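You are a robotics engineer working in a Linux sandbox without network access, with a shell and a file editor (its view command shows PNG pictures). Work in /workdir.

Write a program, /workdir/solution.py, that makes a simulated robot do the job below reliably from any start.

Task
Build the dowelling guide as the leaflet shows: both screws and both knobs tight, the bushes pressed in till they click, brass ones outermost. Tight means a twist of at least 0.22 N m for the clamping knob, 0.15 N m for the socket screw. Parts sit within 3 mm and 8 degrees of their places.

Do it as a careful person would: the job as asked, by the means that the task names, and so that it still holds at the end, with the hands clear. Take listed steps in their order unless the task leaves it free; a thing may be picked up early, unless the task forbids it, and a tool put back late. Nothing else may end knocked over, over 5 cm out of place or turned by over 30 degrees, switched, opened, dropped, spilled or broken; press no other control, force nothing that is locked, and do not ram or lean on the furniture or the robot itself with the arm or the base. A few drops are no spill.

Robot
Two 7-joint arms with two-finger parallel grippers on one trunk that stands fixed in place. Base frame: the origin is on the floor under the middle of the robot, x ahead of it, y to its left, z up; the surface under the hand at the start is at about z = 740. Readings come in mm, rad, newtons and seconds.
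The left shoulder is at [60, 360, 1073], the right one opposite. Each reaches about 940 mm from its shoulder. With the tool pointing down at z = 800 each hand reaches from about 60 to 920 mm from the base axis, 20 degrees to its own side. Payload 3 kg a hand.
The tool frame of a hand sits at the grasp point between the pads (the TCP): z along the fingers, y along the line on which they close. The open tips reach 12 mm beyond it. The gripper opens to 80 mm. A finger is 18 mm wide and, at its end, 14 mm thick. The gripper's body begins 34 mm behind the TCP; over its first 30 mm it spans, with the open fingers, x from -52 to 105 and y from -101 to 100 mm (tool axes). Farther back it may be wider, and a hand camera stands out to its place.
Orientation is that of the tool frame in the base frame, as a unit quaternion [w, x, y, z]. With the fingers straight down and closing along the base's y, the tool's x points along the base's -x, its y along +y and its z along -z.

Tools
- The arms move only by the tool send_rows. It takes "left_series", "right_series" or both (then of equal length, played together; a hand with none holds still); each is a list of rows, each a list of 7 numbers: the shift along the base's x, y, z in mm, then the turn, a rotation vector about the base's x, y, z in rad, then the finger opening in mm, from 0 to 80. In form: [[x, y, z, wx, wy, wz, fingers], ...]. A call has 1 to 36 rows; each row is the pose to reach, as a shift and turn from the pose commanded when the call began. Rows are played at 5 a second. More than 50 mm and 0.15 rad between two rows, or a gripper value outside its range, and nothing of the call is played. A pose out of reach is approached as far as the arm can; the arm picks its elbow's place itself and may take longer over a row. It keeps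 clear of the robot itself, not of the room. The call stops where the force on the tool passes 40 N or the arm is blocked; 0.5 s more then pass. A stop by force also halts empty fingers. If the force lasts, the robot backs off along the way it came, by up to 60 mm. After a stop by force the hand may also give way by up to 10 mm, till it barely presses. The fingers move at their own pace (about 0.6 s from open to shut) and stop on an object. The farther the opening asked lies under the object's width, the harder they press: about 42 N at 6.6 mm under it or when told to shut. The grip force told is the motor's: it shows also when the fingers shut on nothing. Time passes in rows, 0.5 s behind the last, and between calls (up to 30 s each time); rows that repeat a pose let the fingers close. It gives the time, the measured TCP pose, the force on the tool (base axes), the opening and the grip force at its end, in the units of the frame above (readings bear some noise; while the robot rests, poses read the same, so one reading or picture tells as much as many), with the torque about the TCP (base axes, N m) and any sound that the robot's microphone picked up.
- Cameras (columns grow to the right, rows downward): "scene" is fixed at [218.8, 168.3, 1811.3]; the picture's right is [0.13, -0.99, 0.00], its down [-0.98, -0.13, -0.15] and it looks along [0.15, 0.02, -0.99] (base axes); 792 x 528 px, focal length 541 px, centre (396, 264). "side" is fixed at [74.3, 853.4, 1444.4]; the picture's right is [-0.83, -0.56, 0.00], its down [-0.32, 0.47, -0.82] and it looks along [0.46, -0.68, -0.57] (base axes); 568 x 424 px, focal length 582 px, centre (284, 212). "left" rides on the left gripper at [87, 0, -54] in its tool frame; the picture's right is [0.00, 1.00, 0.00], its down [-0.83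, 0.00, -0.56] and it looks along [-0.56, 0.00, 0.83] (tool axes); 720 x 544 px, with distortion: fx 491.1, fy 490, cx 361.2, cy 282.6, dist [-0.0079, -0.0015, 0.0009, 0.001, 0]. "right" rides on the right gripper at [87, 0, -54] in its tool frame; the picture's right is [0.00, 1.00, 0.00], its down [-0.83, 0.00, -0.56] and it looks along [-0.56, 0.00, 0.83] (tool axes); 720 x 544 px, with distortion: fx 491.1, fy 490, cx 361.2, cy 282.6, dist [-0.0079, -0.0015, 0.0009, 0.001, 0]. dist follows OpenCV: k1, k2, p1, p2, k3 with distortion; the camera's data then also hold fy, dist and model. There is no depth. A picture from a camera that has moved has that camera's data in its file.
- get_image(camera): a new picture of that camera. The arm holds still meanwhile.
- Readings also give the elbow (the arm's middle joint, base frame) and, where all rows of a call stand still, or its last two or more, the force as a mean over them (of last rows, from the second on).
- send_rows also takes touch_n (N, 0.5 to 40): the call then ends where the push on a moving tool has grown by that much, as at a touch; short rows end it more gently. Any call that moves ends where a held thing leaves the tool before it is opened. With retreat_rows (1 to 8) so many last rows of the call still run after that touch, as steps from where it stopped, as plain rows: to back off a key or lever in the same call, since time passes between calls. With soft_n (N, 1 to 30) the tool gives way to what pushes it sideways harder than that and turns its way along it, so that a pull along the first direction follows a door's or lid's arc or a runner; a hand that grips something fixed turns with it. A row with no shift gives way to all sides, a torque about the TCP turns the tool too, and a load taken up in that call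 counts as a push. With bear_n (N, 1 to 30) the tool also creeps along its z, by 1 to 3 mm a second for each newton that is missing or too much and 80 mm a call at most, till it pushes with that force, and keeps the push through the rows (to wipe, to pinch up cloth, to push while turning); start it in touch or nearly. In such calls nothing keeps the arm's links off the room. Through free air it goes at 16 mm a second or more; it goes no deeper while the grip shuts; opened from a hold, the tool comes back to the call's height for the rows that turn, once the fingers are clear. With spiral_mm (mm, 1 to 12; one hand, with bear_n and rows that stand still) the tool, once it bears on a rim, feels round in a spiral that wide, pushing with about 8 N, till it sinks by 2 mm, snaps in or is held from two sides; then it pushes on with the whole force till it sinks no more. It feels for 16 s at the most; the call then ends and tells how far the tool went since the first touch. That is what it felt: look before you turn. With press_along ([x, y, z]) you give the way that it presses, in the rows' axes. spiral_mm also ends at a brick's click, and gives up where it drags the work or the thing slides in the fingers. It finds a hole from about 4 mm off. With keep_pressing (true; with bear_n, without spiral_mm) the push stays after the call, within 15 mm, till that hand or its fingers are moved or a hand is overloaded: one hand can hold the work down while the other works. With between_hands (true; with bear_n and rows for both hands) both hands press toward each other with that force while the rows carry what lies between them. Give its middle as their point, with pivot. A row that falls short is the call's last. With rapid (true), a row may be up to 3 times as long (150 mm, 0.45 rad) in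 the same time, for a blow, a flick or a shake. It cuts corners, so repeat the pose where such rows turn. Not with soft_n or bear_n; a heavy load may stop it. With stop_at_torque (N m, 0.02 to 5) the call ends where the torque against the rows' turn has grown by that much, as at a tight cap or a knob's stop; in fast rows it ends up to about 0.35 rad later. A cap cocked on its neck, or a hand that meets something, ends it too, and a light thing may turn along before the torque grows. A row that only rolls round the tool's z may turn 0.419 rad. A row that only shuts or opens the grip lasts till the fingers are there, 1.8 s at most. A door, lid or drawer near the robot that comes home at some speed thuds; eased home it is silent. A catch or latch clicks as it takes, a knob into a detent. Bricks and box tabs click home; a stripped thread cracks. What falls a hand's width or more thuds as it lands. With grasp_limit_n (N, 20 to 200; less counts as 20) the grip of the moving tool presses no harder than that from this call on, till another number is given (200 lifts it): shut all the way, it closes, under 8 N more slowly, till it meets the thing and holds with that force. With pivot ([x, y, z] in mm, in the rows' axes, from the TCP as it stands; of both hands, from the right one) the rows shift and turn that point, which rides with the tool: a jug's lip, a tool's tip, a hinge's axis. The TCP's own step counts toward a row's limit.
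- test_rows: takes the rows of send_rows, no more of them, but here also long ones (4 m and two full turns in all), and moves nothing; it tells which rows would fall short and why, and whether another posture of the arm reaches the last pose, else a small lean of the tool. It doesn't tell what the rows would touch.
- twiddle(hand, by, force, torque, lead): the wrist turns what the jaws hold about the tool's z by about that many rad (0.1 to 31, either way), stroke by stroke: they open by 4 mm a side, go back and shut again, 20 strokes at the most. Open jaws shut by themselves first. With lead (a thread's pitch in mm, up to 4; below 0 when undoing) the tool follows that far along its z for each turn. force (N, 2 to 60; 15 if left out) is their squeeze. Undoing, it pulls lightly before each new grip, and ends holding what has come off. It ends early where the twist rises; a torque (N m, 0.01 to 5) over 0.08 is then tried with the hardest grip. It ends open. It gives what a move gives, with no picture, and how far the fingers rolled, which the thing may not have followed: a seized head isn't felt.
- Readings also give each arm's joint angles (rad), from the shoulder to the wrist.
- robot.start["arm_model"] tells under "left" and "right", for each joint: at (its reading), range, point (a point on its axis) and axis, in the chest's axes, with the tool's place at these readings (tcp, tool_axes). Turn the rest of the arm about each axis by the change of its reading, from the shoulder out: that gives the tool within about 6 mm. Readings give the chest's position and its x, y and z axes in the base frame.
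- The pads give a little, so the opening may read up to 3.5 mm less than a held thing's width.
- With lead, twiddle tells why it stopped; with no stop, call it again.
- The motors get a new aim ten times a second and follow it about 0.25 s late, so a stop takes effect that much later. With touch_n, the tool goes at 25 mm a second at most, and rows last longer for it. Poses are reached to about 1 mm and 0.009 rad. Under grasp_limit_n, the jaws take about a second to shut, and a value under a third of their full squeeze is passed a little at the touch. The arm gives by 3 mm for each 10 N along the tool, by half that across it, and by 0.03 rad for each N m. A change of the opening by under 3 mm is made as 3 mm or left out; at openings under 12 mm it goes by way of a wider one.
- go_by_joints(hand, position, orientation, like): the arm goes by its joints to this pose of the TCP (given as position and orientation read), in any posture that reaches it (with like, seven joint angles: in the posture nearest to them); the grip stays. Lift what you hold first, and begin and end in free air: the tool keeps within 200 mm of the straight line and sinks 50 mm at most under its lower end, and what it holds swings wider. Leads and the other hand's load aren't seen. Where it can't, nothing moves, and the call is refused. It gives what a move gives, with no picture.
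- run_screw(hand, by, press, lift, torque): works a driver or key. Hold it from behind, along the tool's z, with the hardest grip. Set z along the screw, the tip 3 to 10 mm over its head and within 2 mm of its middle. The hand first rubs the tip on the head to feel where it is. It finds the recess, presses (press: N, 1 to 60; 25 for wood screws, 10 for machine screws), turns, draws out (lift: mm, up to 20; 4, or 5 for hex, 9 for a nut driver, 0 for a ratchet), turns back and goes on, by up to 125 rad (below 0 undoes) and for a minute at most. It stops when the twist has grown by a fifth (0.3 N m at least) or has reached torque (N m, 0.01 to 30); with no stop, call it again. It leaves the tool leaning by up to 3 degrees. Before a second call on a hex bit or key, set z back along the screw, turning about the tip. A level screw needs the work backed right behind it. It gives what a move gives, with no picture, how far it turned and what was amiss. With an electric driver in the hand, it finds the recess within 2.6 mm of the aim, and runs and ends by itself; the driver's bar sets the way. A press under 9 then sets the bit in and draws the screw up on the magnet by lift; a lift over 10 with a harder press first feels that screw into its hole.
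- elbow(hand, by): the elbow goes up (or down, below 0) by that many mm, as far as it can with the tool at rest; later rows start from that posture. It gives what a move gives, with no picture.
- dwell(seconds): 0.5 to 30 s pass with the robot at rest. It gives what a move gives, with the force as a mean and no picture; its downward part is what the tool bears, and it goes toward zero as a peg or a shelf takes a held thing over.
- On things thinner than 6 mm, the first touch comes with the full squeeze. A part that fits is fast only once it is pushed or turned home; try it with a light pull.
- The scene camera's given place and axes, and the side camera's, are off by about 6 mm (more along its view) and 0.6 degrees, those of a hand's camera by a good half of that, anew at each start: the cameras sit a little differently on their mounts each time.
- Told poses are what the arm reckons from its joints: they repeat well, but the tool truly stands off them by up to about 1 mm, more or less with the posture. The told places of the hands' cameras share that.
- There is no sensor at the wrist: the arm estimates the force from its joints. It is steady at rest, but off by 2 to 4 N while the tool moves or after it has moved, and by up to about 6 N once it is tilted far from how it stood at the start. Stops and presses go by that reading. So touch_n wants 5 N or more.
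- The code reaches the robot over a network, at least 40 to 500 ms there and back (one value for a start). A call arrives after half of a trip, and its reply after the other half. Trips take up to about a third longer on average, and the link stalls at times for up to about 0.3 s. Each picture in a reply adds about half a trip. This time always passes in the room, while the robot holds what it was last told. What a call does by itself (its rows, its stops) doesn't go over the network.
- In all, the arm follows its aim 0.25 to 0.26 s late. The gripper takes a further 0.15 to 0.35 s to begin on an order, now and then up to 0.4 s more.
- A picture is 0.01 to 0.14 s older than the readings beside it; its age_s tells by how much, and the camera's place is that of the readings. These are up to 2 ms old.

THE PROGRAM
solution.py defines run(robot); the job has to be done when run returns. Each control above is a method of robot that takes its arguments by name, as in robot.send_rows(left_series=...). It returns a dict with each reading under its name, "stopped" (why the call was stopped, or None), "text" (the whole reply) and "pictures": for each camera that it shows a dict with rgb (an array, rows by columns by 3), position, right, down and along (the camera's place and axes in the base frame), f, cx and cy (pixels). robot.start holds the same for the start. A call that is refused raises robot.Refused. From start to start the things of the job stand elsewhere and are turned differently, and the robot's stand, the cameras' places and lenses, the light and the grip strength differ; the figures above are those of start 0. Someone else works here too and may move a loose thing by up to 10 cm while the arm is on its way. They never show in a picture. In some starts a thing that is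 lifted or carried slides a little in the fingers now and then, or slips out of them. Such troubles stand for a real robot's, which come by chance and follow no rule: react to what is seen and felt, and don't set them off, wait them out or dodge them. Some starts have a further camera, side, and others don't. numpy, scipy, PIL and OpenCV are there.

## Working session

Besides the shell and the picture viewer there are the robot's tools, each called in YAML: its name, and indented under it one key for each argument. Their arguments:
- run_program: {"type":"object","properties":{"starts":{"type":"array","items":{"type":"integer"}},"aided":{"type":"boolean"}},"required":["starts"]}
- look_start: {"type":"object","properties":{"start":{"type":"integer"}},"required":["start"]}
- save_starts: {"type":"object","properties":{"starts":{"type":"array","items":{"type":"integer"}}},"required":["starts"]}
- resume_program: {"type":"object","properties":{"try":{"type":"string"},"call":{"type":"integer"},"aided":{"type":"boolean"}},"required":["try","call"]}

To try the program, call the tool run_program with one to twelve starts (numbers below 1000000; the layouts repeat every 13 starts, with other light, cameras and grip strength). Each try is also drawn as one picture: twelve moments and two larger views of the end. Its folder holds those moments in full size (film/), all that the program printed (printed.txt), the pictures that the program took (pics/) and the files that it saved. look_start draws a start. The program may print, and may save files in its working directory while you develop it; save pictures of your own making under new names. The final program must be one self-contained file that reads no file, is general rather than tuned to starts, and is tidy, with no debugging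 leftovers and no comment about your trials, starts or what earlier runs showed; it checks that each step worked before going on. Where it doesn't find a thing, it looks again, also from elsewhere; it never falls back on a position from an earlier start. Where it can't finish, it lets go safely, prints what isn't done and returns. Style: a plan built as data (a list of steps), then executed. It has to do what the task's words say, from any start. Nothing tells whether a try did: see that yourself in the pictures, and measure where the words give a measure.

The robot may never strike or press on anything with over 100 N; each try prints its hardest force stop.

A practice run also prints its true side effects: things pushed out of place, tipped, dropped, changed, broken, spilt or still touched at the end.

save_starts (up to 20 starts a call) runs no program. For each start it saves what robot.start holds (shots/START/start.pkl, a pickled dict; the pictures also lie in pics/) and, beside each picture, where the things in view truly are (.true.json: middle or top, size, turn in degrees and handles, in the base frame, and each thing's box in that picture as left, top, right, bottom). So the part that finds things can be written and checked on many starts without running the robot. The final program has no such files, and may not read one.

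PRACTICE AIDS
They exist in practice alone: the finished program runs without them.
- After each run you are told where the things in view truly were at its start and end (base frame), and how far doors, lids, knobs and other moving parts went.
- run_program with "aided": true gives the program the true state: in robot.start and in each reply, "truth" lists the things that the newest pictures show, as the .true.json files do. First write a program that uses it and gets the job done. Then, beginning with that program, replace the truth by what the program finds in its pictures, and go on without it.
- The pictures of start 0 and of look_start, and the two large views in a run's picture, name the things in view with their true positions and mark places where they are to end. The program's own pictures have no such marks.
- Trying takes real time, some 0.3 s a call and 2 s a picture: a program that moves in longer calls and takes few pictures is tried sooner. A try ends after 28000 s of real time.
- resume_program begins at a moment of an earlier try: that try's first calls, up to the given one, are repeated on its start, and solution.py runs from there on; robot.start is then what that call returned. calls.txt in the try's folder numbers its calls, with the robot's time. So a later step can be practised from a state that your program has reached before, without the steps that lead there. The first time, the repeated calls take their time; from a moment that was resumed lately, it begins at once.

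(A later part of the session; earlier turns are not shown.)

```bash
cd /workdir; cut -c1-230 runs/023_start28/trace.txt | sed -n '/STEP 1/,$p' | grep -v ' pic ' | head -230
```

```text
STEP 1 lay the stop bar in the recess call 56 t 76.5 real 202
plan_pick cost 9.2 right p[674.9 -85.  769.7] lean 0 yaw 90 held[ 0.   0.  17.7] psi 0 w 22 o 34 moved [0. 0. 0.]  cpu 0.5
   #57 109.6 send l 11  p[360.1, 471.0, 999.8] F[0.7, 0.1, 1.5] T0.03 w20.1 
   #58 114.1 send r 19  p[674.4, -85.3, 811.7] F[1.1, -0.5, -0.2] T0.04 w33.7 
refit True stop bar [674.8 -84.9 761. ] yaw 180.0 tilt 0.0 err[-0.2  0.1 -0. ] yaw -90.0 tilt 0 moved [-0.1  0.1 -0. ] [1.16] cpu 0.0
   #60 115.7 send r 3  p[674.8, -85.7, 799.7] F[-0.3, -0.2, 0.6] T-0.21 w33.7 
   #61 118.0 send r 8 {'touch_n': 7} p[674.9, -85.2, 769.4] F[0.1, 0.0, -1.0] T0.05 w33.7 
   #62 119.4 send r 1  p[674.9, -85.2, 769.6] F[-0.1, -0.1, -0.8] T0.04 w21.8 
   #63 121.5 send r 7  p[674.7, -85.1, 819.8] F[1.0, -0.5, -2.1] T-0.06 w21.8 
refit_load stop bar [674.6 -84.9 810.5] yaw 180.0 tilt 0.2 err[-0.4  0.1 -0.5] yaw -90.0 tilt 0 grasp [0.1 0.2 9.3] rot 0.1  [1.21] cpu 0.0
plan_put cost 2.0 right p[609.3 -85.  794.3] lean 0 yaw 90 held[-0.2 -0.1 18.3] psi 0 w 23 o 35   cpu 0.0
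plan_put cost 2.0 right p[609.3 -85.  794.3] lean 0 yaw 90 held[-0.2 -0.1 18.3] psi 0 w 23 o 35   cpu 0.0
   #65 123.9 send r 7  p[609.6, -85.4, 871.3] F[-0.2, -0.1, -1.5] T-0.12 w21.8 
refit_load stop bar [609.4 -85.  862.3] yaw 179.9 tilt 0.3 err[-0.6  0.  -0.7] yaw -90.0 tilt 0 grasp [-0.1  0.3  9. ] rot 0.1  [1.21] cpu 0.0
refit True base [580.9 -84.9 788. ] yaw -0.2 tilt 0.0 err[-0.1  0.1 -0. ] yaw -90.0 tilt 0 moved [-0.2  0.1 -0. ] [0.95] cpu 0.0
   #67 126.9 send r 10  p[609.3, -85.2, 800.4] F[0.2, 0.1, -2.1] T-0.04 w21.8 
refit_load stop bar [608.8 -84.7 791.5] yaw -180.0 tilt 0.3 err[-0.2  0.3 -0.5] yaw -90.0 tilt 0 grasp [-0.2  0.4  8.9] rot 0.2  [1.35] cpu 0.0
refit True base [580.9 -84.8 788. ] yaw -0.3 tilt 0.0 err[-0.1  0.2 -0. ] yaw -90.0 tilt 0 moved [ 0.   0.1 -0. ] [1.0] cpu 0.0
   #69 128.2 send r 2  p[609.3, -85.6, 800.9] F[0.2, 0.4, -2.2] T0.09 w21.8 
   #70 129.8 send r 3 {'touch_n': 7} p[609.2, -85.8, 792.8] F[0.2, -0.1, 1.2] T-0.03 w21.8 ["stopped in row 3 (right hand): the force on the tool changed by as much as was asked; the commanded pose now lies on the row's line, as f
   #71 130.8 send r 2 {'touch_n': 7} p[609.2, -85.7, 792.8] F[-0.6, -0.5, 3.9] T-0.15 w21.8 
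   #72 131.9 send r 1  p[609.0, -85.7, 790.4] F[-0.1, -0.4, 1.0] T0.21 w35.0 
   #73 133.5 send r 5  p[609.4, -85.4, 836.1] F[1.8, -0.6, -2.2] T0.04 w35.0 
refit True base [581.  -84.9 788. ] yaw -0.2 tilt 0.0 err[-0.   0.1 -0. ] yaw -90.0 tilt 0 moved [ 0.1 -0.1 -0. ] [0.84] cpu 0.0
refit True stop bar [609.  -85.2 784. ] yaw 179.7 tilt 0.0 err[-0.  -0.2 -0. ] yaw -90.0 tilt 0 moved [ 0.  -0.2 -0. ] [1.35] cpu 0.0
STEP 2 set a socket screw in the bar call 74 t 133.5 real 283
plan_pick cost 94.7 right p[ 495.8 -226.8  769.4] lean 28 yaw -66 held[-10.5   2.8  30. ] psi 52 w 13 o 33 moved [0. 0. 0.]  cpu 4.9
   #75 140.2 send r 3  p[609.4, -85.4, 867.7] F[1.2, -0.7, -1.5] T-0.22 w35.0 
   #76 143.3 send r 12  p[484.0, -216.6, 869.9] F[2.6, 1.4, 0.2] T-0.29 w29.9 
   #78 147.2 send r 15  p[490.6, -212.6, 869.4] F[1.4, -0.4, -0.2] T0.01 w29.9 
   #80 151.2 send r 15  p[492.5, -220.2, 870.4] F[0.7, 0.0, -0.9] T-0.03 w29.9 
inspect True socket screw [ 488.6 -216.6  756.8] yaw -61.6 tilt 82.3 err[-0.4  0.4 -0.2] yaw -173.0 tilt 82 moved [-0.   0.3  0. ] [1.16] cpu 0.4
plan_pick cost 93.1 right p[ 495.5 -226.1  768.5] lean 28 yaw -66 held[-9.7  2.6 29.4] psi 52 w 13 o 33 moved [0. 0. 0.]  cpu 3.8
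   #82 159.1 send r 15  p[504.7, -244.1, 805.1] F[0.5, -0.1, -0.4] T0.1 w33.0 
refit True socket screw [ 488.5 -216.7  756.8] yaw -61.2 tilt 82.4 err[-0.5  0.3 -0.2] yaw -173.0 tilt 82 moved [-0.2 -0.1  0. ] [1.01] cpu 0.0
   #84 160.6 send r 3  p[502.5, -238.8, 794.2] F[0.1, 0.6, -0.2] T0.12 w33.0 
   #85 162.7 send r 7 {'touch_n': 7} p[495.2, -226.6, 769.0] F[2.5, -1.9, -1.1] T0.08 w33.0 
   #86 164.0 send r 1  p[495.2, -226.7, 769.0] F[2.6, -1.9, -1.0] T0.09 w11.6 
   #87 166.1 send r 7  p[494.9, -226.5, 818.9] F[0.7, -1.8, -1.4] T-0.09 w11.6 
refit_load socket screw [ 489.6 -216.4  807.2] yaw -9.7 tilt 80.7 err[-0.4 -0.4  0.2] yaw 180.0 tilt 82 grasp [ 4.2 -0.3 15.6] rot 52.4  [0.89] cpu 0.0
plan_put NONE   cpu 0.0
   #89 174.5 send r 36  p[473.1, -239.0, 802.9] F[0.2, 0.1, 1.9] T-0.11 w11.6 
   #90 175.6 send r 2  p[472.3, -238.1, 792.3] F[0.9, 0.1, 1.2] T-0.1 w11.6 
   #91 177.6 send r 7 {'touch_n': 7} p[472.5, -238.8, 768.2] F[0.2, 0.2, 0.1] T0.11 w11.6 ["stopped in row 7 (right hand): the force on the tool changed by as much as was asked; the commanded pose now lies on the row's line, as fa
   #92 178.7 send r 2 {'touch_n': 7} p[472.6, -238.7, 768.1] F[0.7, 0.2, -0.1] T-0.11 w11.6 ["stopped in row 2 (right hand): the force on the tool changed by as much as was asked; the commanded pose now lies on the row's line, as 
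   #93 179.7 send r 1  p[472.7, -238.7, 768.1] F[0.7, 0.1, 0.1] T-0.1 w24.8 
   #94 181.4 send r 5  p[472.9, -239.0, 812.8] F[-0.2, -0.3, -0.4] T-0.19 w24.8 
set_aside    cpu 0.2
plan_pick cost 39.3 right p[ 468.3 -255.8  765.8] lean 2 yaw 75 held[-9.1  2.4 10.7] psi 83 w 8 o 20 moved [0. 0. 0.]  cpu 2.0
   #95 185.0 send r 4  p[472.4, -238.3, 876.4] F[0.1, 0.3, -0.3] T-0.13 w24.8 
   #96 189.3 send r 18  p[465.8, -249.3, 870.1] F[-0.4, -0.3, 0.0] T-0.13 w29.6 
   #98 193.3 send r 15  p[472.3, -246.3, 869.5] F[0.8, -0.1, -0.6] T0.0 w29.6 
   #100 197.2 send r 15  p[473.0, -252.9, 869.6] F[1.1, 0.6, -0.4] T-0.11 w29.6 
inspect True socket screw [ 468.2 -251.7  756.7] yaw 134.5 tilt 82.3 err[ 0.2  0.3 -0.3] yaw -43.0 tilt 82 moved [-1.6 -1.9 -0.3] [1.05] cpu 0.4
plan_pick cost 43.0 right p[ 466.9 -255.5  766.3] lean 2 yaw 74 held[-9.7  2.6 13.3] psi 83 w 8 o 20 moved [0. 0. 0.]  cpu 1.6
   #102 204.3 send r 22  p[466.0, -255.7, 808.3] F[1.3, -0.7, 0.4] T-0.03 w19.7 
refit True socket screw [ 468.3 -251.7  756.7] yaw 134.1 tilt 82.1 err[ 0.3  0.3 -0.3] yaw -43.0 tilt 82 moved [0.1 0.1 0. ] [1.21] cpu 0.0
   #104 205.9 send r 3  p[465.9, -255.8, 796.2] F[1.2, -0.3, -0.8] T-0.09 w19.7 
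   #105 207.9 send r 7 {'touch_n': 7} p[466.4, -255.8, 766.9] F[-0.8, -0.3, -0.1] T-0.02 w19.7 
   #106 209.2 send r 1  p[466.4, -255.9, 766.8] F[-0.6, -0.2, 0.0] T-0.01 w4.8 
   #107 211.3 send r 7  p[465.7, -255.7, 816.5] F[0.1, -0.3, -3.9] T0.0 w4.8 
refit_load socket screw [ 467.4 -251.5  807.1] yaw 133.8 tilt 82.4 err[ 0.4 -0.5  0.1] yaw -41.0 tilt 82 grasp [-4.1 -0.1  9.4] rot 82.9  [0.51, 0.16, 0.53, 0.18] cpu 0.0
plan_put NONE   cpu 0.0
   #109 214.8 send r 12  p[441.5, -11.7, 944.1] F[0.2, 0.9, -2.5] T0.05 w4.8 
refit_load socket screw [441.3  -2.2 939.9] yaw 110.9 tilt 41.2 err[ 0.3 -0.2 -0.1] yaw -65.0 tilt 42 grasp [-4.1 -0.1  9.2] rot 82.2  [1.07] cpu 0.0
   #111 219.8 send l 20  p[430.6, 111.1, 1068.8] F[-0.3, -1.0, 1.7] T0.26 w23.1 
   #112 222.5 send l 10  p[437.9, 30.5, 978.6] F[-0.6, -0.8, 0.8] T0.23 w23.1 
   #113 224.5 send l 7 {'touch_n': 7} p[439.4, 12.7, 956.5] F[0.3, -0.3, 1.7] T0.23 w23.1 
   #114 225.8 send l 1  p[439.6, 13.0, 956.7] F[0.6, 0.0, 2.1] T0.26 w10.5 
   #115 226.9 send r 1  p[441.4, -12.0, 943.8] F[-0.1, 1.0, -1.2] T-0.01 w18.0 
   #116 229.5 send r 10  p[441.3, -111.4, 1056.2] F[1.0, 0.8, -1.0] T0.14 w18.0 
   #117 234.1 send r 19  p[360.9, -470.4, 1000.2] F[0.6, -0.6, -0.1] T-0.15 w18.0 
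refit_load socket screw [440.9  -2.7 939.3] yaw 111.1 tilt 41.9 err[-0.1  0.3  0.3] yaw -68.0 tilt 41 grasp [-0.2 -0.  23. ] rot 0.6  [0.97] cpu 0.0
hand_over cost 5.9 left p[439.9  12.3 956.6] lean 41 yaw -103 held[ 0.   0.  38.2] psi 0 w 13 o 23  [1.07, 0.97] cpu 0.2
plan_put cost 4.6 left p[ 608.8 -131.2  815. ] lean 1 yaw -120 held[-0. -0. 39.] psi 1 w 12 o 24   cpu 0.0
plan_put cost 4.6 left p[ 608.8 -131.2  815. ] lean 1 yaw -120 held[-0. -0. 39.] psi 1 w 12 o 24   cpu 0.0
   #119 236.9 send l 9  p[609.2, -130.4, 891.7] F[2.8, -1.9, 2.8] T-0.02 w10.5 
refit_load socket screw [ 609.1 -130.6  868.2] yaw 89.4 tilt 0.6 err[ 0.1  0.4 -0.8] yaw -89.0 tilt 0 grasp [-0.2 -0.1 23.5] rot 1.2  [1.18] cpu 0.0
refit True base [580.8 -84.9 788. ] yaw -0.1 tilt 0.0 err[-0.2  0.1 -0. ] yaw -90.0 tilt 0 moved [-0.2 -0.  -0. ] [0.74, 0.74] cpu 0.1
refit True stop bar [609.  -84.7 784. ] yaw 179.7 tilt 0.0 err[ 0.   0.3 -0. ] yaw -90.0 tilt 0 moved [ 0.3  0.4 -0. ] [1.16] cpu 0.0
   #121 239.6 send l 8  p[608.1, -130.6, 837.5] F[1.6, -0.2, 3.7] T0.22 w10.5 
refit_load socket screw [ 608.  -130.5  814. ] yaw 90.0 tilt 0.2 err[0.  0.5 0. ] yaw -89.0 tilt 1 grasp [-0.2 -0.4 23.4] rot 1.3  [1.14] cpu 0.0
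refit True base [580.8 -85.3 788. ] yaw -0.2 tilt 0.0 err[-0.2 -0.3 -0. ] yaw -90.0 tilt 0 moved [ 0.  -0.5 -0. ] [0.87] cpu 0.0
refit True stop bar [609.  -84.8 784. ] yaw 179.6 tilt 0.0 err[-0.   0.2 -0. ] yaw -90.0 tilt 0 moved [-0.1  0.4 -0. ] [1.0] cpu 0.0
   #123 240.9 send l 2  p[609.0, -131.8, 837.6] F[1.9, -0.6, 2.0] T0.16 w10.5 
   #124 243.0 send l 7 {'touch_n': 7} p[608.9, -130.7, 813.8] F[1.0, 0.1, 5.3] T0.16 w10.5 
   #125 244.3 send l 1  p[608.7, -130.9, 812.3] F[1.7, -0.3, 2.6] T0.15 w23.5 
   #126 245.9 send l 5  p[608.8, -130.5, 857.4] F[2.4, 1.4, 2.1] T-0.16 w23.5 
refit True base [581. -85. 788.] yaw -0.2 tilt 0.0 err[-0. -0. -0.] yaw -90.0 tilt 0 moved [ 0.2  0.3 -0. ] [0.66, 0.65] cpu 0.1
refit False socket screw [ 608.8 -130.6  791. ] yaw 89.6 tilt 0.0 err[-0.2  0.4 -0. ] yaw -90.0 tilt 0 moved [0. 0. 0.] [0.6, 0.6] cpu 0.1
   #128 250.8 send l 18  p[359.7, 470.1, 999.8] F[3.0, -0.8, 2.8] T0.01 w23.5 
   #129 256.3 send r 24  p[604.5, -130.2, 903.8] F[-0.9, -0.5, 0.2] T-0.15 w29.9 
   #131 260.3 send r 15  p[610.0, -126.9, 904.7] F[1.3, -0.1, -2.2] T-0.04 w29.9 
   #133 264.3 send r 15  p[612.6, -133.0, 903.8] F[-0.1, -0.8, -0.4] T-0.11 w29.9 
inspect True socket screw [ 609.3 -130.6  790.1] yaw 89.3 tilt 2.9 err[ 0.3  0.4 -0.9] yaw -90.0 tilt 0 moved [ 0.5 -0.1 -0.9] [1.15] cpu 0.4
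STEP 3 set a socket screw in the bar call 134 t 264.3 real 483
plan_pick cost 93.9 left p[553.7  62.1 768.1] lean 27 yaw -192 held[-8.2  2.2 31.4] psi 52 w 13 o 29 moved [0. 0. 0.]  cpu 3.6
   #135 271.4 send r 12  p[359.6, -469.6, 999.4] F[-0.2, 2.3, -0.4] T-0.13 w29.9 
   #136 274.7 send l 13  p[570.8, 63.5, 870.0] F[2.5, -0.5, 2.1] T0.05 w29.6 
   #138 278.7 send l 15  p[568.5, 57.3, 870.4] F[4.0, -0.2, 2.7] T0.05 w29.6 
   #140 282.6 send l 15  p[563.5, 62.3, 870.3] F[1.6, 0.5, 1.5] T-0.09 w29.6 
inspect True socket screw [567.1  61.2 756.6] yaw 163.8 tilt 82.3 err[ 0.1 -0.8 -0.4] yaw 61.0 tilt 82 moved [-0.2 -0.2 -0.5] [1.05] cpu 0.4
plan_pick cost 94.5 left p[549.3  61.8 768.5] lean 30 yaw -184 held[-9.4  0.  35.2] psi 52 w 13 o 21 moved [0. 0. 0.]  cpu 3.5
   #142 289.6 send l 12  p[527.8, 61.5, 804.6] F[2.7, -0.2, 1.0] T0.01 w20.7 
refit True socket screw [567.3  61.4 756.6] yaw 163.0 tilt 82.6 err[ 0.3 -0.6 -0.4] yaw 61.0 tilt 82 moved [0.2 0.2 0. ] [0.87] cpu 0.0
   #144 291.1 send l 3  p[534.6, 62.3, 794.3] F[1.5, 0.9, 1.5] T-0.1 w20.7 
   #145 293.2 send l 7 {'touch_n': 7} p[549.8, 62.2, 768.7] F[1.6, -0.4, 3.0] T0.16 w20.7 
   #146 294.4 send l 1  p[549.8, 62.2, 768.8] F[1.7, -0.2, 3.1] T0.17 w11.6 
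   #147 296.5 send l 7  p[549.7, 62.1, 818.6] F[2.7, -1.6, 2.9] T-0.12 w11.6 
refit_load socket screw [567.4  61.4 806.4] yaw 162.6 tilt 81.9 err[ 0.4 -0.6 -0.6] yaw 60.0 tilt 82 grasp [ 9.2 -0.2 19.5] rot 51.7  [0.92] cpu 0.0
plan_put NONE   cpu 0.0
   #149 301.5 send l 19  p[452.0, -244.1, 792.2] F[1.9, -0.8, 3.2] T0.1 w11.6 
   #150 303.6 send l 7 {'touch_n': 7} p[452.2, -245.5, 768.5] F[1.7, -1.1, 3.4] T0.17 w11.6 ["stopped in row 7 (left hand): the force on the tool changed by as much as was asked; the commanded pose now lies on the row's line, as f
   #151 304.8 send l 2 {'touch_n': 7} p[452.3, -245.5, 768.5] F[1.7, -0.1, 2.7] T0.12 w11.6 ["stopped in row 2 (left hand): the force on the tool changed by as much as was asked; the commanded pose now lies on the row's line, as f
   #152 306.1 send l 1  p[452.2, -245.5, 768.4] F[1.9, -0.4, 2.2] T0.12 w24.8 
   #153 307.7 send l 5  p[452.1, -245.6, 813.4] F[1.4, 0.2, 2.3] T-0.16 w24.8 
set_aside    cpu 0.1
plan_pick cost 40.9 right p[ 473.5 -251.2  765.7] lean 2 yaw 165 held[-9.1  0.  13.2] psi 83 w 8 o 20 moved [0. 0. 0.]  cpu 3.9
   #154 319.2 send l 34  p[360.0, 470.6, 999.9] F[3.4, -0.2, 1.6] T0.06 w24.8 
   #155 324.5 send r 23  p[465.5, -248.9, 870.2] F[1.7, 0.6, -2.2] T-0.11 w29.9 
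   #157 328.5 send r 15  p[472.4, -247.0, 869.6] F[0.4, -0.1, -1.0] T0.07 w29.9 
   #159 332.5 send r 15  p[473.2, -253.2, 870.0] F[0.6, -0.6, 0.1] T-0.06 w29.9 
inspect True socket screw [ 469.9 -250.5  756.1] yaw -165.9 tilt 81.8 err[-0.1 -0.5 -0.9] yaw 48.0 tilt 82 moved [ 0.1 -0.2 -0.8] [1.09] cpu 0.4
plan_pick cost 45.3 right p[ 474.1 -250.7  766.7] lean 5 yaw 166 held[-11.    0.   13.5] psi 83 w 8 o 20 moved [0. 0. 0.]  cpu 4.4
   #161 344.7 send r 34  p[475.4, -248.5, 808.2] F[0.9, 0.3, 0.8] T0.02 w20.1 
refit True socket screw [ 469.2 -250.2  756.2] yaw -166.2 tilt 81.7 err[-0.8 -0.2 -0.8] yaw 48.0 tilt 82 moved [-0.7  0.3  0. ] [1.13] cpu 0.0
   #163 346.2 send r 3  p[474.0, -248.1, 797.0] F[1.3, 1.3, 2.0] T-0.06 w20.1 
   #164 348.5 send r 8 {'touch_n': 7} p[473.6, -251.0, 766.7] F[2.0, 0.4, 0.6] T-0.11 w20.1 
   #165 349.7 send r 1  p[473.6, -251.1, 766.7] F[2.3, 0.4, 0.3] T-0.02 w4.8 
   #166 351.8 send r 7  p[473.4, -251.4, 816.3] F[0.6, -1.0, -1.9] T-0.08 w4.8 
refit_load socket screw [ 469.  -251.   806.3] yaw -167.2 tilt 82.0 err[-0.  -0.  -0.7] yaw 48.0 tilt 82 grasp [-4.2  0.3 10.2] rot 82.8  [0.77, 0.24, 0.92] cpu 0.0
plan_put NONE   cpu 0.0
   #168 357.1 send r 21  p[440.0, -11.5, 945.7] F[1.6, 0.1, -1.4] T0.17 w4.8 
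refit_load socket screw [439.9  -1.2 940.7] yaw 89.7 tilt 40.1 err[-0.1  1.8 -0.3] yaw -76.0 tilt 42 grasp [-4.1  0.3 10.3] rot 81.4  [1.24] cpu 0.0
   #170 361.9 send l 19  p[449.3, 108.3, 1070.7] F[2.2, -0.4, 1.1] T-0.05 w24.8 
   #171 364.6 send l 10  p[442.7, 29.6, 978.2] F[0.1, 0.8, 1.8] T0.27 w24.8 
   #172 366.6 send l 7 {'touch_n': 7} p[441.0, 12.3, 955.3] F[0.8, -0.2, 1.3] T0.23 w24.8 
   #173 367.9 send l 1  p[441.0, 12.3, 955.3] F[0.6, -0.4, 1.3] T0.24 w12.2 
   #174 369.2 send r 1  p[440.1, -11.8, 945.7] F[0.8, 0.3, -0.3] T0.03 w18.0 
   #175 371.6 send r 9  p[440.0, -110.7, 1057.4] F[1.4, -1.9, -2.3] T0.17 w18.0 
   #176 376.0 send r 18  p[360.2, -470.1, 1000.8] F[0.9, 0.8, 0.7] T-0.14 w18.0 
refit_load socket screw [440.   -1.4 940.7] yaw 89.9 tilt 43.2 err[ 0.   1.6 -0.3] yaw -76.0 tilt 42 grasp [-0.8 -0.  19.8] rot 3.1  [1.03] cpu 0.0
hand_over cost 2.2 left p[441.   11.8 956.2] lean 40 yaw -91 held[ 0.   0.  36.2] psi 0 w 13 o 23  [1.24, 1.03] cpu 0.2
plan_put cost 4.2 left p[609.2 -38.8 811.8] lean 3 yaw -136 held[-0.3  0.  35.8] psi 3 w 13 o 25   cpu 0.0
plan_put cost 4.2 left p[609.2 -38.8 811.8] lean 3 yaw -136 held[-0.3  0.  35.8] psi 3 w 13 o 25   cpu 0.0
   #178 379.6 send l 13  p[608.9, -38.3, 888.8] F[2.4, -0.6, 2.9] T0.03 w12.2 
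refit_load socket screw [608.7 -38.2 868. ] yaw 44.8 tilt 0.4 err[ 0.7  0.8 -0. ] yaw -125.0 tilt 1 grasp [-0.8 -0.4 20.8] rot 3.3  [1.08] cpu 0.0
refit True base [580.9 -84.9 788. ] yaw -0.1 tilt 0.0 err[-0.1  0.1 -0. ] yaw -90.0 tilt 0 moved [-0.1  0.2 -0. ] [0.9] cpu 0.0
refit True stop bar [609.2 -84.8 784. ] yaw 179.7 tilt 0.0 err[ 0.2  0.2 -0. ] yaw -90.0 tilt 0 moved [ 0.2 -0.5 -0. ] [1.18] cpu 0.0
   #180 382.2 send l 8  p[609.8, -38.9, 835.1] F[2.9, -0.5, 3.3] T0.09 w12.2 
refit_load socket screw [609.8 -38.8 814.1] yaw 44.8 tilt 0.5 err[0.8 0.2 0.1] yaw -125.0 tilt 2 grasp [-1.  -0.4 21. ] rot 3.1  [1.06] cpu 0.0
refit True base [580.7 -84.9 788. ] yaw -0.1 tilt 0.0 err[-0.3  0.1 -0. ] yaw -90.0 tilt 0 moved [-0.1 -0.  -0. ] [0.81] cpu 0.0
refit True stop bar [609. -85. 784.] yaw 179.6 tilt 0.0 err[ 0. -0. -0.] yaw -90.0 tilt 0 moved [-0.1 -0.2 -0. ] [0.94] cpu 0.0
   #182 383.6 send l 2  p[609.4, -39.2, 834.8] F[2.4, -1.4, 2.2] T0.06 w12.2 
   #183 385.6 send l 6 {'touch_n': 7} p[609.9, -38.4, 811.4] F[2.7, 0.6, 2.8] T0.12 w11.6 ["stopped in row 6 (left hand): the force on the tool changed by as much as was asked; the commanded pose now lies on the row's line, as far
   #184 386.6 send l 2 {'touch_n': 7} p[609.9, -38.4, 811.4] F[2.3, 0.6, 5.2] T0.12 w11.6 
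   #185 387.9 send l 1  p[609.4, -39.2, 809.9] F[3.3, 0.0, 2.1] T0.04 w24.5 
   #186 389.6 send l 5  p[609.6, -39.1, 854.9] F[2.5, -1.1, 1.0] T-0.08 w24.5 
refit True base [580.3 -85.5 788. ] yaw -0.1 tilt 0.0 err[-0.7  0.5 -0. ] yaw -90.0 tilt 0 moved [-0.5 -0.6 -0. ] [0.8] cpu 0.0
refit True socket screw [608.9 -39.1 791. ] yaw 44.6 tilt 0.0 err[-0.1  0.9 -0. ] yaw -112.0 tilt 0 moved [0.1 0.6 0. ] [0.94] cpu 0.0
STEP 4 tighten a socket screw call 187 t 389.6 real 669
plan_pick cost 5.6 right p[ 682.5 -274.8  859.6] lean 1 yaw 90 held[  0.    0.  107.7] psi 0 w 16 o 28 moved [0. 0. 0.]  cpu 0.7
   #188 395.4 send l 20  p[359.3, 469.7, 1000.2] F[2.7, 1.9, 4.0] T-0.13 w24.5 
   #189 400.5 send r 22  p[678.3, -272.9, 968.3] F[-0.3, -1.8, -0.7] T-0.12 w29.9 
   #191 404.4 send r 15  p[684.8, -272.0, 969.5] F[0.7, -1.1, 0.3] T-0.12 w29.9 
   #193 408.4 send r 15  p[685.9, -278.4, 969.1] F[1.1, -0.6, 0.0] T-0.05 w29.9 
inspect True hex key [ 682.  -274.7  808.1] yaw 179.7 tilt 0.4 err[ 0.   0.3 -1.9] yaw -90.0 tilt 0 moved [0.1 0.1 0.2] [0.99] cpu 0.4
plan_pick cost 5.5 right p[ 681.8 -274.4  859.8] lean 0 yaw 90 held[  0.    0.  107.7] psi 0 w 16 o 28 moved [0. 0. 0.]  cpu 0.1
   #195 413.5 send r 20  p[681.4, -274.0, 901.3] F[1.0, -0.6, 0.0] T-0.08 w26.9 
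refit True hex key [ 682.1 -273.7  808.1] yaw -180.0 tilt 0.4 err[ 0.1  1.3 -1.9] yaw -90.0 tilt 0 moved [ 0.  1. -0.] [0.81] cpu 0.0
   #197 415.1 send r 3  p[682.2, -273.7, 890.3] F[0.8, 0.2, -0.2] T-0.18 w26.9 
   #198 417.3 send r 8 {'touch_n': 7} p[681.4, -274.2, 859.2] F[0.1, 0.5, 1.4] T0.02 w26.9 
   #199 418.6 send r 1  p[681.4, -274.2, 859.4] F[0.0, 0.4, 1.7] T0.02 w16.0 
   #200 420.7 send r 7  p[681.5, -274.2, 909.9] F[1.4, 0.2, -1.0] T0.02 w16.0 
refit_load hex key [ 681.6 -273.8  859.3] yaw -179.7 tilt 0.1 err[ 0.6  1.2 -0.7] yaw -90.0 tilt 0 grasp [-0.5  0.1 50.6] rot 0.5  [0.95] cpu 0.0
plan_put cost 1.7 right p[ 608.1 -131.7  914.6] lean 1 yaw 90 held[  0.2   0.1 106.6] psi 1 w 17 o 29   cpu 0.0
plan_put cost 1.7 right p[ 608.1 -131.7  914.6] lean 1 yaw 90 held[  0.2   0.1 106.6] psi 1 w 17 o 29   cpu 0.0
   #202 423.6 send r 9  p[608.2, -131.1, 959.1] F[1.4, -1.4, 0.0] T0.2 w16.0 
refit_load hex key [ 608.6 -130.7  909.2] yaw 179.7 tilt 0.9 err[-0.4  1.3 -0.8] yaw -90.0 tilt 0 grasp [-0.5  0.1 49.9] rot 0.6  [0.85] cpu 0.0
refit True base [580.6 -85.4 788. ] yaw -0.1 tilt 0.0 err[-0.4  0.6 -0. ] yaw -90.0 tilt 0 moved [ 0.4  0.1 -0. ] [1.03] cpu 0.0
refit True stop bar [608.4 -85.7 784. ] yaw 180.0 tilt 0.0 err[ 0.4 -0.7 -0. ] yaw -90.0 tilt 0 moved [-0.4 -0.2 -0. ] [1.24] cpu 0.0
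   #204 426.0 send r 7  p[608.5, -133.3, 919.1] F[1.6, -0.1, 0.3] T-0.18 w16.0 
refit_load hex key [ 608.4 -132.4  870.1] yaw 179.8 tilt 0.6 err[0.4 0.6 0.1] yaw -90.0 tilt 1 grasp [-0.5  0.2 49. ] rot 0.7  [0.88] cpu 0.0
refit True base [580.6 -85.4 788. ] yaw -0.2 tilt 0.0 err[-0.4  0.6 -0. ] yaw -90.0 tilt 0 moved [-0.  0. -0.] [0.97] cpu 0.0
refit True stop bar [608.3 -85.7 784. ] yaw 180.0 tilt 0.0 err[ 0.3 -0.7 -0. ] yaw -90.0 tilt 0 moved [-0.1  0.1 -0. ] [1.3] cpu 0.0
   #206 427.4 send r 2  p[607.4, -133.6, 918.1] F[1.5, 0.8, -0.1] T-0.19 w16.0 
   #207 485.9 run_ r 0 {'by': 45, 'press': 10, 'lift': 5, 'torque': 0.45} p[607.1, -132.9, 914.3] F[1.2, -0.5, -2.6] T-0.13 w16.0 ['turned: 9.669']
   #208 487.8 send r 6  p[607.2, -133.4, 939.3] F[1.5, 0.4, -2.7] T-0.05 w16.0 
refit True base [580.9 -85.4 788. ] yaw -0.0 tilt 0.0 err[-0.1 -0.4 -0. ] yaw -90.0 tilt 0 moved [ 0.3  0.  -0. ] [0.79, 0.79] cpu 0.1
refit True stop bar [608.5 -85.1 784. ] yaw 179.9 tilt 0.0 err[-0.5 -0.1 -0. ] yaw -90.0 tilt 0 moved [-0.1  0.5  0. ] [1.25] cpu 0.0
plan_put cost 1.7 right p[ 608.3 -132.1  911.1] lean 1 yaw 90 held[  0.1   1.  105. ] psi 1 w 17 o 29   cpu 0.0
plan_put cost 1.7 right p[ 608.3 -132.1  911.1] lean 1 yaw 90 held[  0.1   1.  105. ] psi 1 w 17 o 29   cpu 0.0
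   #210 493.8 send r 24  p[608.0, -132.5, 957.6] F[1.3, -0.9, -0.8] T0.14 w16.0 
refit_load hex key [ 608.1 -131.   909.4] yaw 179.7 tilt 0.4 err[0.1 1.  1.4] yaw -90.0 tilt 1 grasp [-0.5  0.4 48.3] rot 1.2  [0.85] cpu 0.0
refit True base [580.9 -85.5 788. ] yaw -0.0 tilt 0.0 err[-0.1 -0.5 -0. ] yaw -90.0 tilt 0 moved [ 0.  -0.2 -0. ] [0.97] cpu 0.0
refit True stop bar [608.7 -85.7 784. ] yaw -180.0 tilt 0.0 err[-0.3 -0.7 -0. ] yaw -90.0 tilt 0 moved [ 0.2 -0.5 -0. ] [1.12] cpu 0.0
   #212 496.2 send r 7  p[609.5, -133.0, 915.4] F[1.3, -0.3, -1.1] T0.02 w16.0 
refit_load hex key [ 609.3 -131.5  867.9] yaw -179.7 tilt 0.6 err[0.3 0.5 1.9] yaw -90.0 tilt 1 grasp [-0.5  0.1 47.5] rot 1.2  [0.87] cpu 0.0
refit True base [580.8 -85.4 788. ] yaw -0.1 tilt 0.0 err[-0.2 -0.4 -0. ] yaw -90.0 tilt 0 moved [-0.1  0.1 -0. ] [0.96] cpu 0.0
refit True stop bar [608.6 -85.7 784. ] yaw -180.0 tilt 0.0 err[-0.4 -0.7 -0. ] yaw -90.0 tilt 0 moved [-0.  0. -0.] [1.12] cpu 0.0
   #214 497.6 send r 2  p[608.1, -133.0, 915.3] F[1.0, -0.2, -0.8] T-0.13 w16.0 
   #215 551.4 run_ r 0 {'by': 45, 'press': 10, 'lift': 5, 'torque': 0.45} p[606.7, -133.5, 912.1] F[0.6, 1.0, -0.9] T-0.1 w16.0 ['turned: 6.144']
   #216 553.3 send r 6  p[606.9, -132.9, 936.9] F[-0.2, -1.5, -0.9] T-0.02 w16.0 
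refit True base [581.3 -85.1 788. ] yaw -0.2 tilt 0.0 err[ 0.3 -0.1 -0. ] yaw -90.0 tilt 0 moved [ 0.5  0.4 -0. ] [0.81] cpu 0.0
refit True stop bar [608.7 -84.9 784. ] yaw 180.0 tilt 0.0 err[-0.3  0.1 -0. ] yaw -90.0 tilt 0 moved [-0.4  0.4  0. ] [1.18] cpu 0.0
plan_put cost 1.8 right p[ 608.4 -132.4  907.3] lean 1 yaw 90 held[  0.2   1.5 103.5] psi 1 w 17 o 29   cpu 0.0
plan_put cost 1.8 right p[ 608.4 -132.4  907.3] lean 1 yaw 90 held[  0.2   1.5 103.5] psi 1 w 17 o 29   cpu 0.0
   #218 559.0 send r 23  p[608.9, -132.8, 956.4] F[0.7, 2.3, -0.7] T0.03 w16.0 
refit_load hex key [ 609.1 -131.2  909.3] yaw 179.8 tilt 0.8 err[0.1 1.8 2.3] yaw -90.0 tilt 1 grasp [-0.5  0.2 47.1] rot 1.9  [0.85] cpu 0.0
refit True base [581.  -85.3 788. ] yaw -0.1 tilt 0.0 err[ 0.  -0.3 -0. ] yaw -90.0 tilt 0 moved [-0.2 -0.3 -0. ] [0.95] cpu 0.0
refit True stop bar [608.9 -85.5 784. ] yaw -180.0 tilt 0.0 err[-0.1 -0.5 -0. ] yaw -90.0 tilt 0 moved [ 0.4 -0.4 -0. ] [1.18] cpu 0.0
   #220 561.4 send r 7  p[608.3, -133.6, 911.9] F[0.3, 1.1, -1.2] T-0.01 w16.0 
refit_load hex key [ 608.4 -131.3  865.1] yaw -179.7 tilt 0.2 err[0.4 0.7 2.1] yaw -90.0 tilt 2 grasp [-0.5  0.3 46.9] rot 1.7  [0.92] cpu 0.0
refit True base [581.  -85.2 788. ] yaw -0.1 tilt 0.0 err[ 0.  -0.2 -0. ] yaw -90.0 tilt 0 moved [-0.   0.1 -0. ] [0.95] cpu 0.0
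refit True stop bar [608.8 -85.4 784. ] yaw 180.0 tilt 0.0 err[-0.2 -0.4 -0. ] yaw -90.0 tilt 0 moved [-0.   0.1 -0. ] [1.13] cpu 0.0
   #222 562.8 send r 2  p[608.3, -133.6, 912.1] F[0.4, 1.1, -1.3] T-0.01 w16.0 
   #223 620.6 run_ r 0 {'by': 45, 'press': 10, 'lift': 5, 'torque': 0.45} p[611.3, -136.5, 912.3] F[0.3, 1.4, -3.3] T-0.08 w16.0 ['turned: 6.091']
   #224 622.5 send r 6  p[611.0, -136.5, 936.5] F[0.2, 1.3, -4.4] T-0.14 w16.0 
refit True base [580.  -85.8 788. ] yaw -0.4 tilt 0.0 err[-1.   0.2 -0. ] yaw -91.0 tilt 0 moved [-1.  -0.6 -0. ] [0.8] cpu 0.0
refit True stop bar [607.9 -85.8 784. ] yaw 179.4 tilt 0.0 err[-0.1  0.2 -0. ] yaw -90.0 tilt 0 moved [0.1 0.3 0. ] [1.27] cpu 0.0
plan_put cost 1.9 right p[ 607.3 -133.5  905.6] lean 2 yaw 89 held[  0.1   1.8 102.8] psi 2 w 17 o 29   cpu 0.0
plan_put cost 1.9 right p[ 607.3 -133.5  905.6] lean 2 yaw 89 held[  0.1   1.8 102.8] psi 2 w 17 o 29   cpu 0.0
   #226 628.4 send r 24  p[608.3, -134.7, 956.4] F[0.5, 1.2, -1.4] T-0.09 w16.0 
refit_load hex key [ 608.2 -132.9  909.5] yaw 179.4 tilt 0.5 err[0.2 1.1 1.5] yaw -91.0 tilt 1 grasp [-0.4  0.4 47. ] rot 1.8  [0.9] cpu 0.0
refit True base [580.1 -85.7 788. ] yaw -0.5 tilt 0.0 err[-0.9  0.3 -0. ] yaw -91.0 tilt 0 moved [ 0.   0.1 -0. ] [0.97] cpu 0.0
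refit True stop bar [607.9 -86.2 784. ] yaw 179.5 tilt 0.0 err[-0.1 -0.2 -0. ] yaw -90.0 tilt 0 moved [-0.  -0.5 -0. ] [1.24] cpu 0.0
   #228 630.8 send r 7  p[607.6, -134.3, 910.2] F[1.0, 0.8, -0.7] T0.03 w16.0 
refit_load hex key [ 607.7 -132.1  863.6] yaw 179.4 tilt 0.2 err[-0.3  0.9  2.6] yaw -91.0 tilt 2 grasp [-0.4  0.2 46.7] rot 2.0  [0.89] cpu 0.0
refit True base [580.5 -85.8 788. ] yaw -0.6 tilt 0.0 err[-0.5  0.2 -0. ] yaw -91.0 tilt 0 moved [ 0.4 -0.  -0. ] [0.93] cpu 0.0
refit True stop bar [608.2 -86.2 784. ] yaw 179.5 tilt 0.0 err[ 0.2 -0.2 -0. ] yaw -90.0 tilt 0 moved [-0.1  0.1 -0. ] [1.26] cpu 0.0
```

```bash
cd /workdir; for s in 28 35 37 38; do echo == $s; grep -E "run_ |STEP|PRINT" runs/023_start$s/trace.txt | cut -c1-330; done; ls scratch runs | head -150 | tr '\n' ' '; grep -h "run_screw\|run_ " runs/0[01]*/trace.txt runs/0[01]*/printed.txt 2>/dev/null | cut -c1-300 | head -30
```

```text
== 28
STEP 0 find the base and the parts call 0 t 0.0 real 0
STEP 1 lay the stop bar in the recess call 56 t 76.5 real 202
STEP 2 set a socket screw in the bar call 74 t 133.5 real 283
STEP 3 set a socket screw in the bar call 134 t 264.3 real 483
STEP 4 tighten a socket screw call 187 t 389.6 real 669
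   #207 485.9 run_ r 0 {'by': 45, 'press': 10, 'lift': 5, 'torque': 0.45} p[607.1, -132.9, 914.3] F[1.2, -0.5, -2.6] T-0.13 w16.0 ['turned: 9.669']
   #215 551.4 run_ r 0 {'by': 45, 'press': 10, 'lift': 5, 'torque': 0.45} p[606.7, -133.5, 912.1] F[0.6, 1.0, -0.9] T-0.1 w16.0 ['turned: 6.144']
   #223 620.6 run_ r 0 {'by': 45, 'press': 10, 'lift': 5, 'torque': 0.45} p[611.3, -136.5, 912.3] F[0.3, 1.4, -3.3] T-0.08 w16.0 ['turned: 6.091']
   #231 644.5 run_ r 0 {'by': 45, 'press': 10, 'lift': 5, 'torque': 0.45} p[607.2, -134.0, 900.8] F[0.5, 0.7, -0.3] T0.02 w16.0 ['turned: 0.087', 'stopped: the twist has grown']
STEP 5 tighten a socket screw call 233 t 646.3 real 1494
   #239 732.6 run_ r 0 {'by': 45, 'press': 10, 'lift': 5, 'torque': 0.45} p[612.1, -51.5, 916.2] F[1.6, 0.3, -2.3] T-0.05 w16.0 ['turned: 4.747']
   #247 802.9 run_ r 0 {'by': 45, 'press': 10, 'lift': 5, 'torque': 0.45} p[607.1, -45.6, 910.0] F[1.2, 0.5, -0.8] T-0.27 w16.0 ['turned: 2.461']
   #255 877.9 run_ r 0 {'by': 45, 'press': 10, 'lift': 5, 'torque': 0.45} p[609.1, -46.8, 909.0] F[-0.2, 1.1, 0.0] T-0.07 w16.0 ['turned: 0.0', 'stopped: the bit has found no recess']
   #263 951.4 run_ r 0 {'by': 45, 'press': 10, 'lift': 5, 'torque': 0.45} p[607.6, -48.1, 908.6] F[0.1, 0.4, -0.7] T-0.03 w16.0 ['turned: 0.0', 'stopped: the bit has found no recess']
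== 35
STEP 0 find the base and the parts call 0 t 0.0 real 0
STEP 1 lay the stop bar in the recess call 56 t 74.4 real 172
STEP 2 set a socket screw in the bar call 74 t 121.4 real 240
STEP 3 set a socket screw in the bar call 108 t 184.2 real 332
STEP 4 tighten a socket screw call 144 t 269.3 real 463
   #158 355.8 run_ r 0 {'by': 45, 'press': 10, 'lift': 5, 'torque': 0.45} p[608.9, -79.7, 911.8] F[0.8, -0.5, -1.1] T-0.05 w16.0 ['turned: 1.92']
   #166 427.8 run_ r 0 {'by': 45, 'press': 10, 'lift': 5, 'torque': 0.45} p[609.5, -80.9, 912.3] F[0.1, 1.5, -1.6] T-0.12 w16.0 ['turned: 6.493']
   #174 489.7 run_ r 0 {'by': 45, 'press': 10, 'lift': 5, 'torque': 0.45} p[610.8, -80.4, 900.6] F[0.1, -1.2, 0.3] T-0.07 w16.0 ['turned: 9.041', 'stopped: the twist has grown']
STEP 5 tighten a socket screw call 176 t 491.6 real 1209
   #184 565.1 run_ r 0 {'by': 45, 'press': 10, 'lift': 5, 'torque': 0.45} p[607.1, 5.9, 911.0] F[0.6, 0.6, 1.7] T-0.09 w16.0 ['turned: 0.0', 'stopped: the bit has found no recess']
   #192 638.8 run_ r 0 {'by': 45, 'press': 10, 'lift': 5, 'torque': 0.45} p[609.3, 10.9, 910.7] F[0.0, 1.7, 0.0] T-0.14 w16.0 ['turned: 0.0', 'stopped: the bit has found no recess']
   #200 703.2 run_ r 0 {'by': 45, 'press': 10, 'lift': 5, 'torque': 0.45} p[611.3, 11.2, 910.1] F[-0.8, 0.7, -1.2] T-0.09 w16.0 ['turned: 4.032']
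   #208 777.9 run_ r 0 {'by': 45, 'press': 10, 'lift': 5, 'torque': 0.45} p[610.9, 4.8, 909.2] F[-0.3, 1.5, -0.4] T-0.03 w16.0 ['turned: 0.0', 'stopped: the bit has found no recess']
   #216 848.4 run_ r 0 {'by': 45, 'press': 10, 'lift': 5, 'torque': 0.45} p[611.8, 10.7, 909.0] F[-0.2, 1.2, 0.3] T-0.07 w16.0 ['turned: 0.0', 'stopped: the bit has found no recess']
== 37
STEP 0 find the base and the parts call 0 t 0.0 real 0
STEP 1 lay the stop bar in the recess call 56 t 78.5 real 162
STEP 2 set a socket screw in the bar call 74 t 128.1 real 235
STEP 3 set a socket screw in the bar call 150 t 331.2 real 559
STEP 4 tighten a socket screw call 187 t 411.3 real 674
   #207 497.8 run_ r 0 {'by': 45, 'press': 10, 'lift': 5, 'torque': 0.45} p[508.0, 114.6, 911.4] F[2.2, 0.1, 0.2] T-0.06 w15.9 ['turned: 9.844']
   #215 572.2 run_ r 0 {'by': 45, 'press': 10, 'lift': 5, 'torque': 0.45} p[509.7, 109.1, 910.1] F[1.8, 2.1, 1.2] T0.06 w15.9 ['turned: 0.0', 'stopped: the bit has found no recess']
   #223 629.9 run_ r 0 {'by': 45, 'press': 10, 'lift': 5, 'torque': 0.45} p[509.7, 113.6, 909.9] F[2.1, 1.4, 1.3] T-0.05 w15.9 ['turned: 3.508']
   #231 691.4 run_ r 0 {'by': 45, 'press': 10, 'lift': 5, 'torque': 0.45} p[508.6, 114.9, 907.8] F[0.8, 0.9, 0.8] T-0.13 w15.9 ['turned: 9.495']
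   #239 766.6 run_ r 0 {'by': 45, 'press': 10, 'lift': 5, 'torque': 0.45} p[509.9, 114.5, 909.1] F[2.5, 2.2, 0.4] T0.03 w15.9 ['turned: 0.0', 'stopped: the bit has found no recess']
PRINT tighten a socket screw: the screw does not go tight
PRINT tighten a socket screw: the hex key does not sit in its place
PRINT tighten a socket screw: the hex key is no longer where it was
== 38
STEP 0 find the base and the parts call 0 t 0.0 real 0
STEP 1 lay the stop bar in the recess call 56 t 83.8 real 170
STEP 2 set a socket screw in the bar call 73 t 131.2 real 229
STEP 3 set a socket screw in the bar call 106 t 195.9 real 326
PRINT set a socket screw in the bar: the left hand did not get to its place: out of reach
STEP 4 tighten a socket screw call 187 t 357.0 real 560
   #201 444.6 run_ r 0 {'by': 45, 'press': 10, 'lift': 5, 'torque': 0.45} p[609.1, -37.6, 914.1] F[-1.0, -0.6, -1.3] T-0.13 w15.5 ['turned: 0.0', 'stopped: the bit has found no recess']
   #211 518.2 run_ r 0 {'by': 45, 'press': 10, 'lift': 5, 'torque': 0.45} p[608.8, -34.9, 912.5] F[-1.5, -1.6, -1.6] T-0.19 w15.5 ['turned: 0.0', 'stopped: the bit has found no recess']
   #219 590.7 run_ r 0 {'by': 45, 'press': 10, 'lift': 5, 'torque': 0.45} p[605.2, -34.6, 912.6] F[-2.1, -0.6, -1.7] T-0.17 w15.5 ['turned: 0.0', 'stopped: the bit has found no recess']
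   #227 662.1 run_ r 0 {'by': 45, 'press': 10, 'lift': 5, 'torque': 0.45} p[609.3, -36.5, 912.6] F[-1.0, -2.6, -0.2] T-0.14 w15.5 ['turned: 0.0', 'stopped: the bit has found no recess']
   #235 734.7 run_ r 0 {'by': 45, 'press': 10, 'lift': 5, 'torque': 0.45} p[607.7, -36.1, 912.7] F[-0.7, -1.3, -0.2] T-0.13 w15.5 ['turned: 0.0', 'stopped: the bit has found no recess']
PRINT tighten a socket screw: the screw does not go tight
   #297 886.2 run_ r 0 {'by': 45, 'press': 10, 'lift': 5, 'torque': 0.45} p[605.7, -36.8, 911.0] F[-0.8, -1.6, -0.8] T-0.16 w15.9 ['turned: 0.0', 'stopped: the bit has found no recess']
   #305 958.7 run_ r 0 {'by': 45, 'press': 10, 'lift': 5, 'torque': 0.45} p[606.4, -36.2, 911.1] F[-0.9, -0.2, -1.8] T-0.13 w15.9 ['turned: 0.0', 'stopped: the bit has found no recess']
runs: 002_start10 003_start0 004_start0 005_start0 006_start0 007_start0 008_start0 009_start0 010_start0 011_start0 012_start0 013_start0 014_start0 015_start1 015_start10 015_start2 015_start3 016_start0 016_start11 016_start12 016_start4 016_start5 016_start6 016_start7 016_start8 016_start9 017_start0 018_start0 019_start0 020_start0 021_start14 021_start15 021_start16 021_start17 021_start18 021_start19 021_start20 021_start21 021_start22 021_start23 021_start24 021_start25 022_start14 023_start26 023_start28 023_start29 023_start30 023_start31 023_start33 023_start34 023_start35 023_start37 023_start38  scratch: P0.pkl P1.pkl P2.pkl P3.pkl a.txt all.py b.txt base0.py c14.0.npy c14.1.npy c15.0.npy c15.1.npy c16.0.npy c16.1.npy c17.0.npy c17.1.npy c18.0.npy c18.1.npy c19.0.npy c19.1.npy c20.0.npy c20.1.npy c21.0.npy c21.1.npy c22.0.npy c22.1.npy c23.0.npy c23.1.npy c24.0.npy c24.1.npy c25.0.npy c25.1.npy dev.py lv.py m1.png m2.png mk.sh mont.py mount0L.npy mount0L1.npy mounts.pkl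 o.png o1.txt o2.png o2.txt t1.py t10.py t11.py t12.py t13.py t2.py t3.py t4.py t5.py t6.py t7.py t8.py t9.py tints.pkl u1.py u10.py u2.py u3.py u4.py u5.py u6.py u7.py u8.py u9.py v0.py v1.py v2.py w0.pkl w1.pkl w10.pkl w11.pkl w12.pkl w14.0.pkl w14.1.pkl w15.0.pkl w15.1.pkl w16.0.pkl w16.1.pkl w17.0.pkl w17.1.pkl w18.0.pkl w18.1.pkl w19.0.pkl w19.1.pkl w2.pkl w20.0.pkl w20.1.pkl w21.0.pkl w21.1.pkl 
```

```bash
cd /workdir; for r in runs/0[01]*; do n=$(grep -c run_screw $r/calls.txt 2>/dev/null); [ "$n" != "0" ] && echo $r $n && grep run_screw $r/calls.txt | cut -c1-260; done; ls runs/023_start38 runs/023_start38/film; sed -n '195,215p' runs/023_start38/calls.txt | cut -c1-300
```

```text
runs/002_start10
runs/008_start0 2
85 247.0 s run_screw
87 271.3 s run_screw
runs/009_start0 4
85 247.0 s run_screw
87 271.3 s run_screw
90 293.0 s run_screw
92 314.6 s run_screw
runs/016_start4
runs/023_start38:
calls.txt
film
film.png
log.pkl
pics
printed.txt
solution.py
state1.pkl
state2.pkl
state3.pkl
state4.pkl
trace.txt

runs/023_start38/film:
00_0s.png
01_27s.png
02_52s.png
03_78s.png
04_119s.png
05_152s.png
06_208s.png
07_265s.png
08_335s.png
09_518s.png
10_774s.png
11_959s.png
195 374.0 s get_image
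196 377.2 s send_rows
197 377.6 s get_image
198 379.7 s send_rows
199 380.1 s get_image
200 381.4 s send_rows
201 444.6 s run_screw
202 446.6 s send_rows
203 446.9 s get_image
204 449.1 s send_rows
205 449.4 s get_image
206 451.6 s send_rows
207 451.8 s get_image
208 453.2 s send_rows
209 453.6 s get_image
210 455.0 s send_rows
211 518.2 s run_screw
212 520.1 s send_rows
213 520.4 s get_image
214 523.4 s send_rows
215 523.6 s get_imagegrep: runs/002_start10/calls.txt: No such file or directory
grep: runs/016_start4/calls.txt: No such file or directory
```

```bash
cd /workdir; grep -n -i -B1 -A3 "turned" runs/00[5-9]*/printed.txt runs/01[0-4]*/printed.txt | cut -c1-330 | head -70
```

```text
runs/008_start0/printed.txt-25-      truth t-handle hex key [507.0, 161.0, 863.0] yaw -90.0 tilt 0 [807.0, 919.0] 
runs/008_start0/printed.txt:26:   #36 247.0 run_scr r {'by': 3, 'press': 10, 'lift': 5, 'torque': 0.3} p[508.2, 160.4, 902.0] F[0.1, -0.6, 1.5] T[0.05, -0.12, 0.06] w16.0/42.0 ['turned: 0.087', 'stopped: the twist has grown']
runs/008_start0/printed.txt-27-   #37 pic 15 right 
runs/008_start0/printed.txt-28-      truth dowelling guide base [480.0, 115.0, 788.0] yaw -90.0 tilt 0 [752.0, 824.0] 
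runs/008_start0/printed.txt-29-      truth socket screw [627.0, 123.0, 746.0] yaw 168.0 tilt 89 [740.0, 753.0] 
--
runs/008_start0/printed.txt-31-      truth t-handle hex key [508.0, 160.0, 852.0] yaw -122.0 tilt 0 [796.0, 908.0] 
runs/008_start0/printed.txt:32:   #38 271.3 run_scr r {'by': 3, 'press': 10, 'lift': 5, 'torque': 0.5} p[508.6, 160.8, 901.8] F[0.3, -0.8, 2.0] T[0.04, 0.08, -0.04] w16.0/42.6 ['turned: 0.087', 'stopped: the twist has grown']
runs/008_start0/printed.txt-33-   #39 pic 16 right 
runs/008_start0/printed.txt-34-      truth dowelling guide base [480.0, 114.0, 788.0] yaw -89.0 tilt 0 [752.0, 824.0] 
runs/008_start0/printed.txt-35-      truth socket screw [627.0, 123.0, 746.0] yaw 168.0 tilt 89 [740.0, 753.0] 
--
runs/009_start0/printed.txt-2-   #1 272.6 dwell r {'seconds': 0.5} p[507.9, 160.8, 901.9] F[0.3, -0.8, 1.5] T[0.07, 0.0, -0.07] w16.0/42.3 
runs/009_start0/printed.txt:3:   #2 293.0 run_scr r {'by': 3, 'press': 15, 'lift': 5, 'torque': 0.8} p[507.7, 160.9, 900.9] F[-0.4, -1.0, 0.2] T[0.23, -0.13, 0.01] w16.0/41.8 ['turned: 0.855', 'stopped: the grip bears no more twist']
runs/009_start0/printed.txt-4-   #3 pic 0 right 
runs/009_start0/printed.txt-5-65.0 -89.0 [480.0, 114.0, 788.0] 57.29010844230652
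runs/009_start0/printed.txt:6:   #4 314.6 run_scr r {'by': 3, 'press': 15, 'lift': 5, 'torque': 1.2} p[508.2, 160.5, 901.0] F[0.1, -1.4, 0.6] T[0.03, -0.08, -0.06] w16.0/41.9 ['turned: 0.087', 'stopped: the grip bears no more twist']
runs/009_start0/printed.txt-7-   #5 pic 1 right 
runs/009_start0/printed.txt-8-59.0 -89.0 [480.0, 114.0, 788.0] 116.56388068199158
runs/009_start0/printed.txt-9-   #6 315.9 send_ro r  p[507.7, 160.7, 920.9] F[0.3, -0.8, -0.5] T[0.12, 0.02, -0.06] w16.0/41.7 
```

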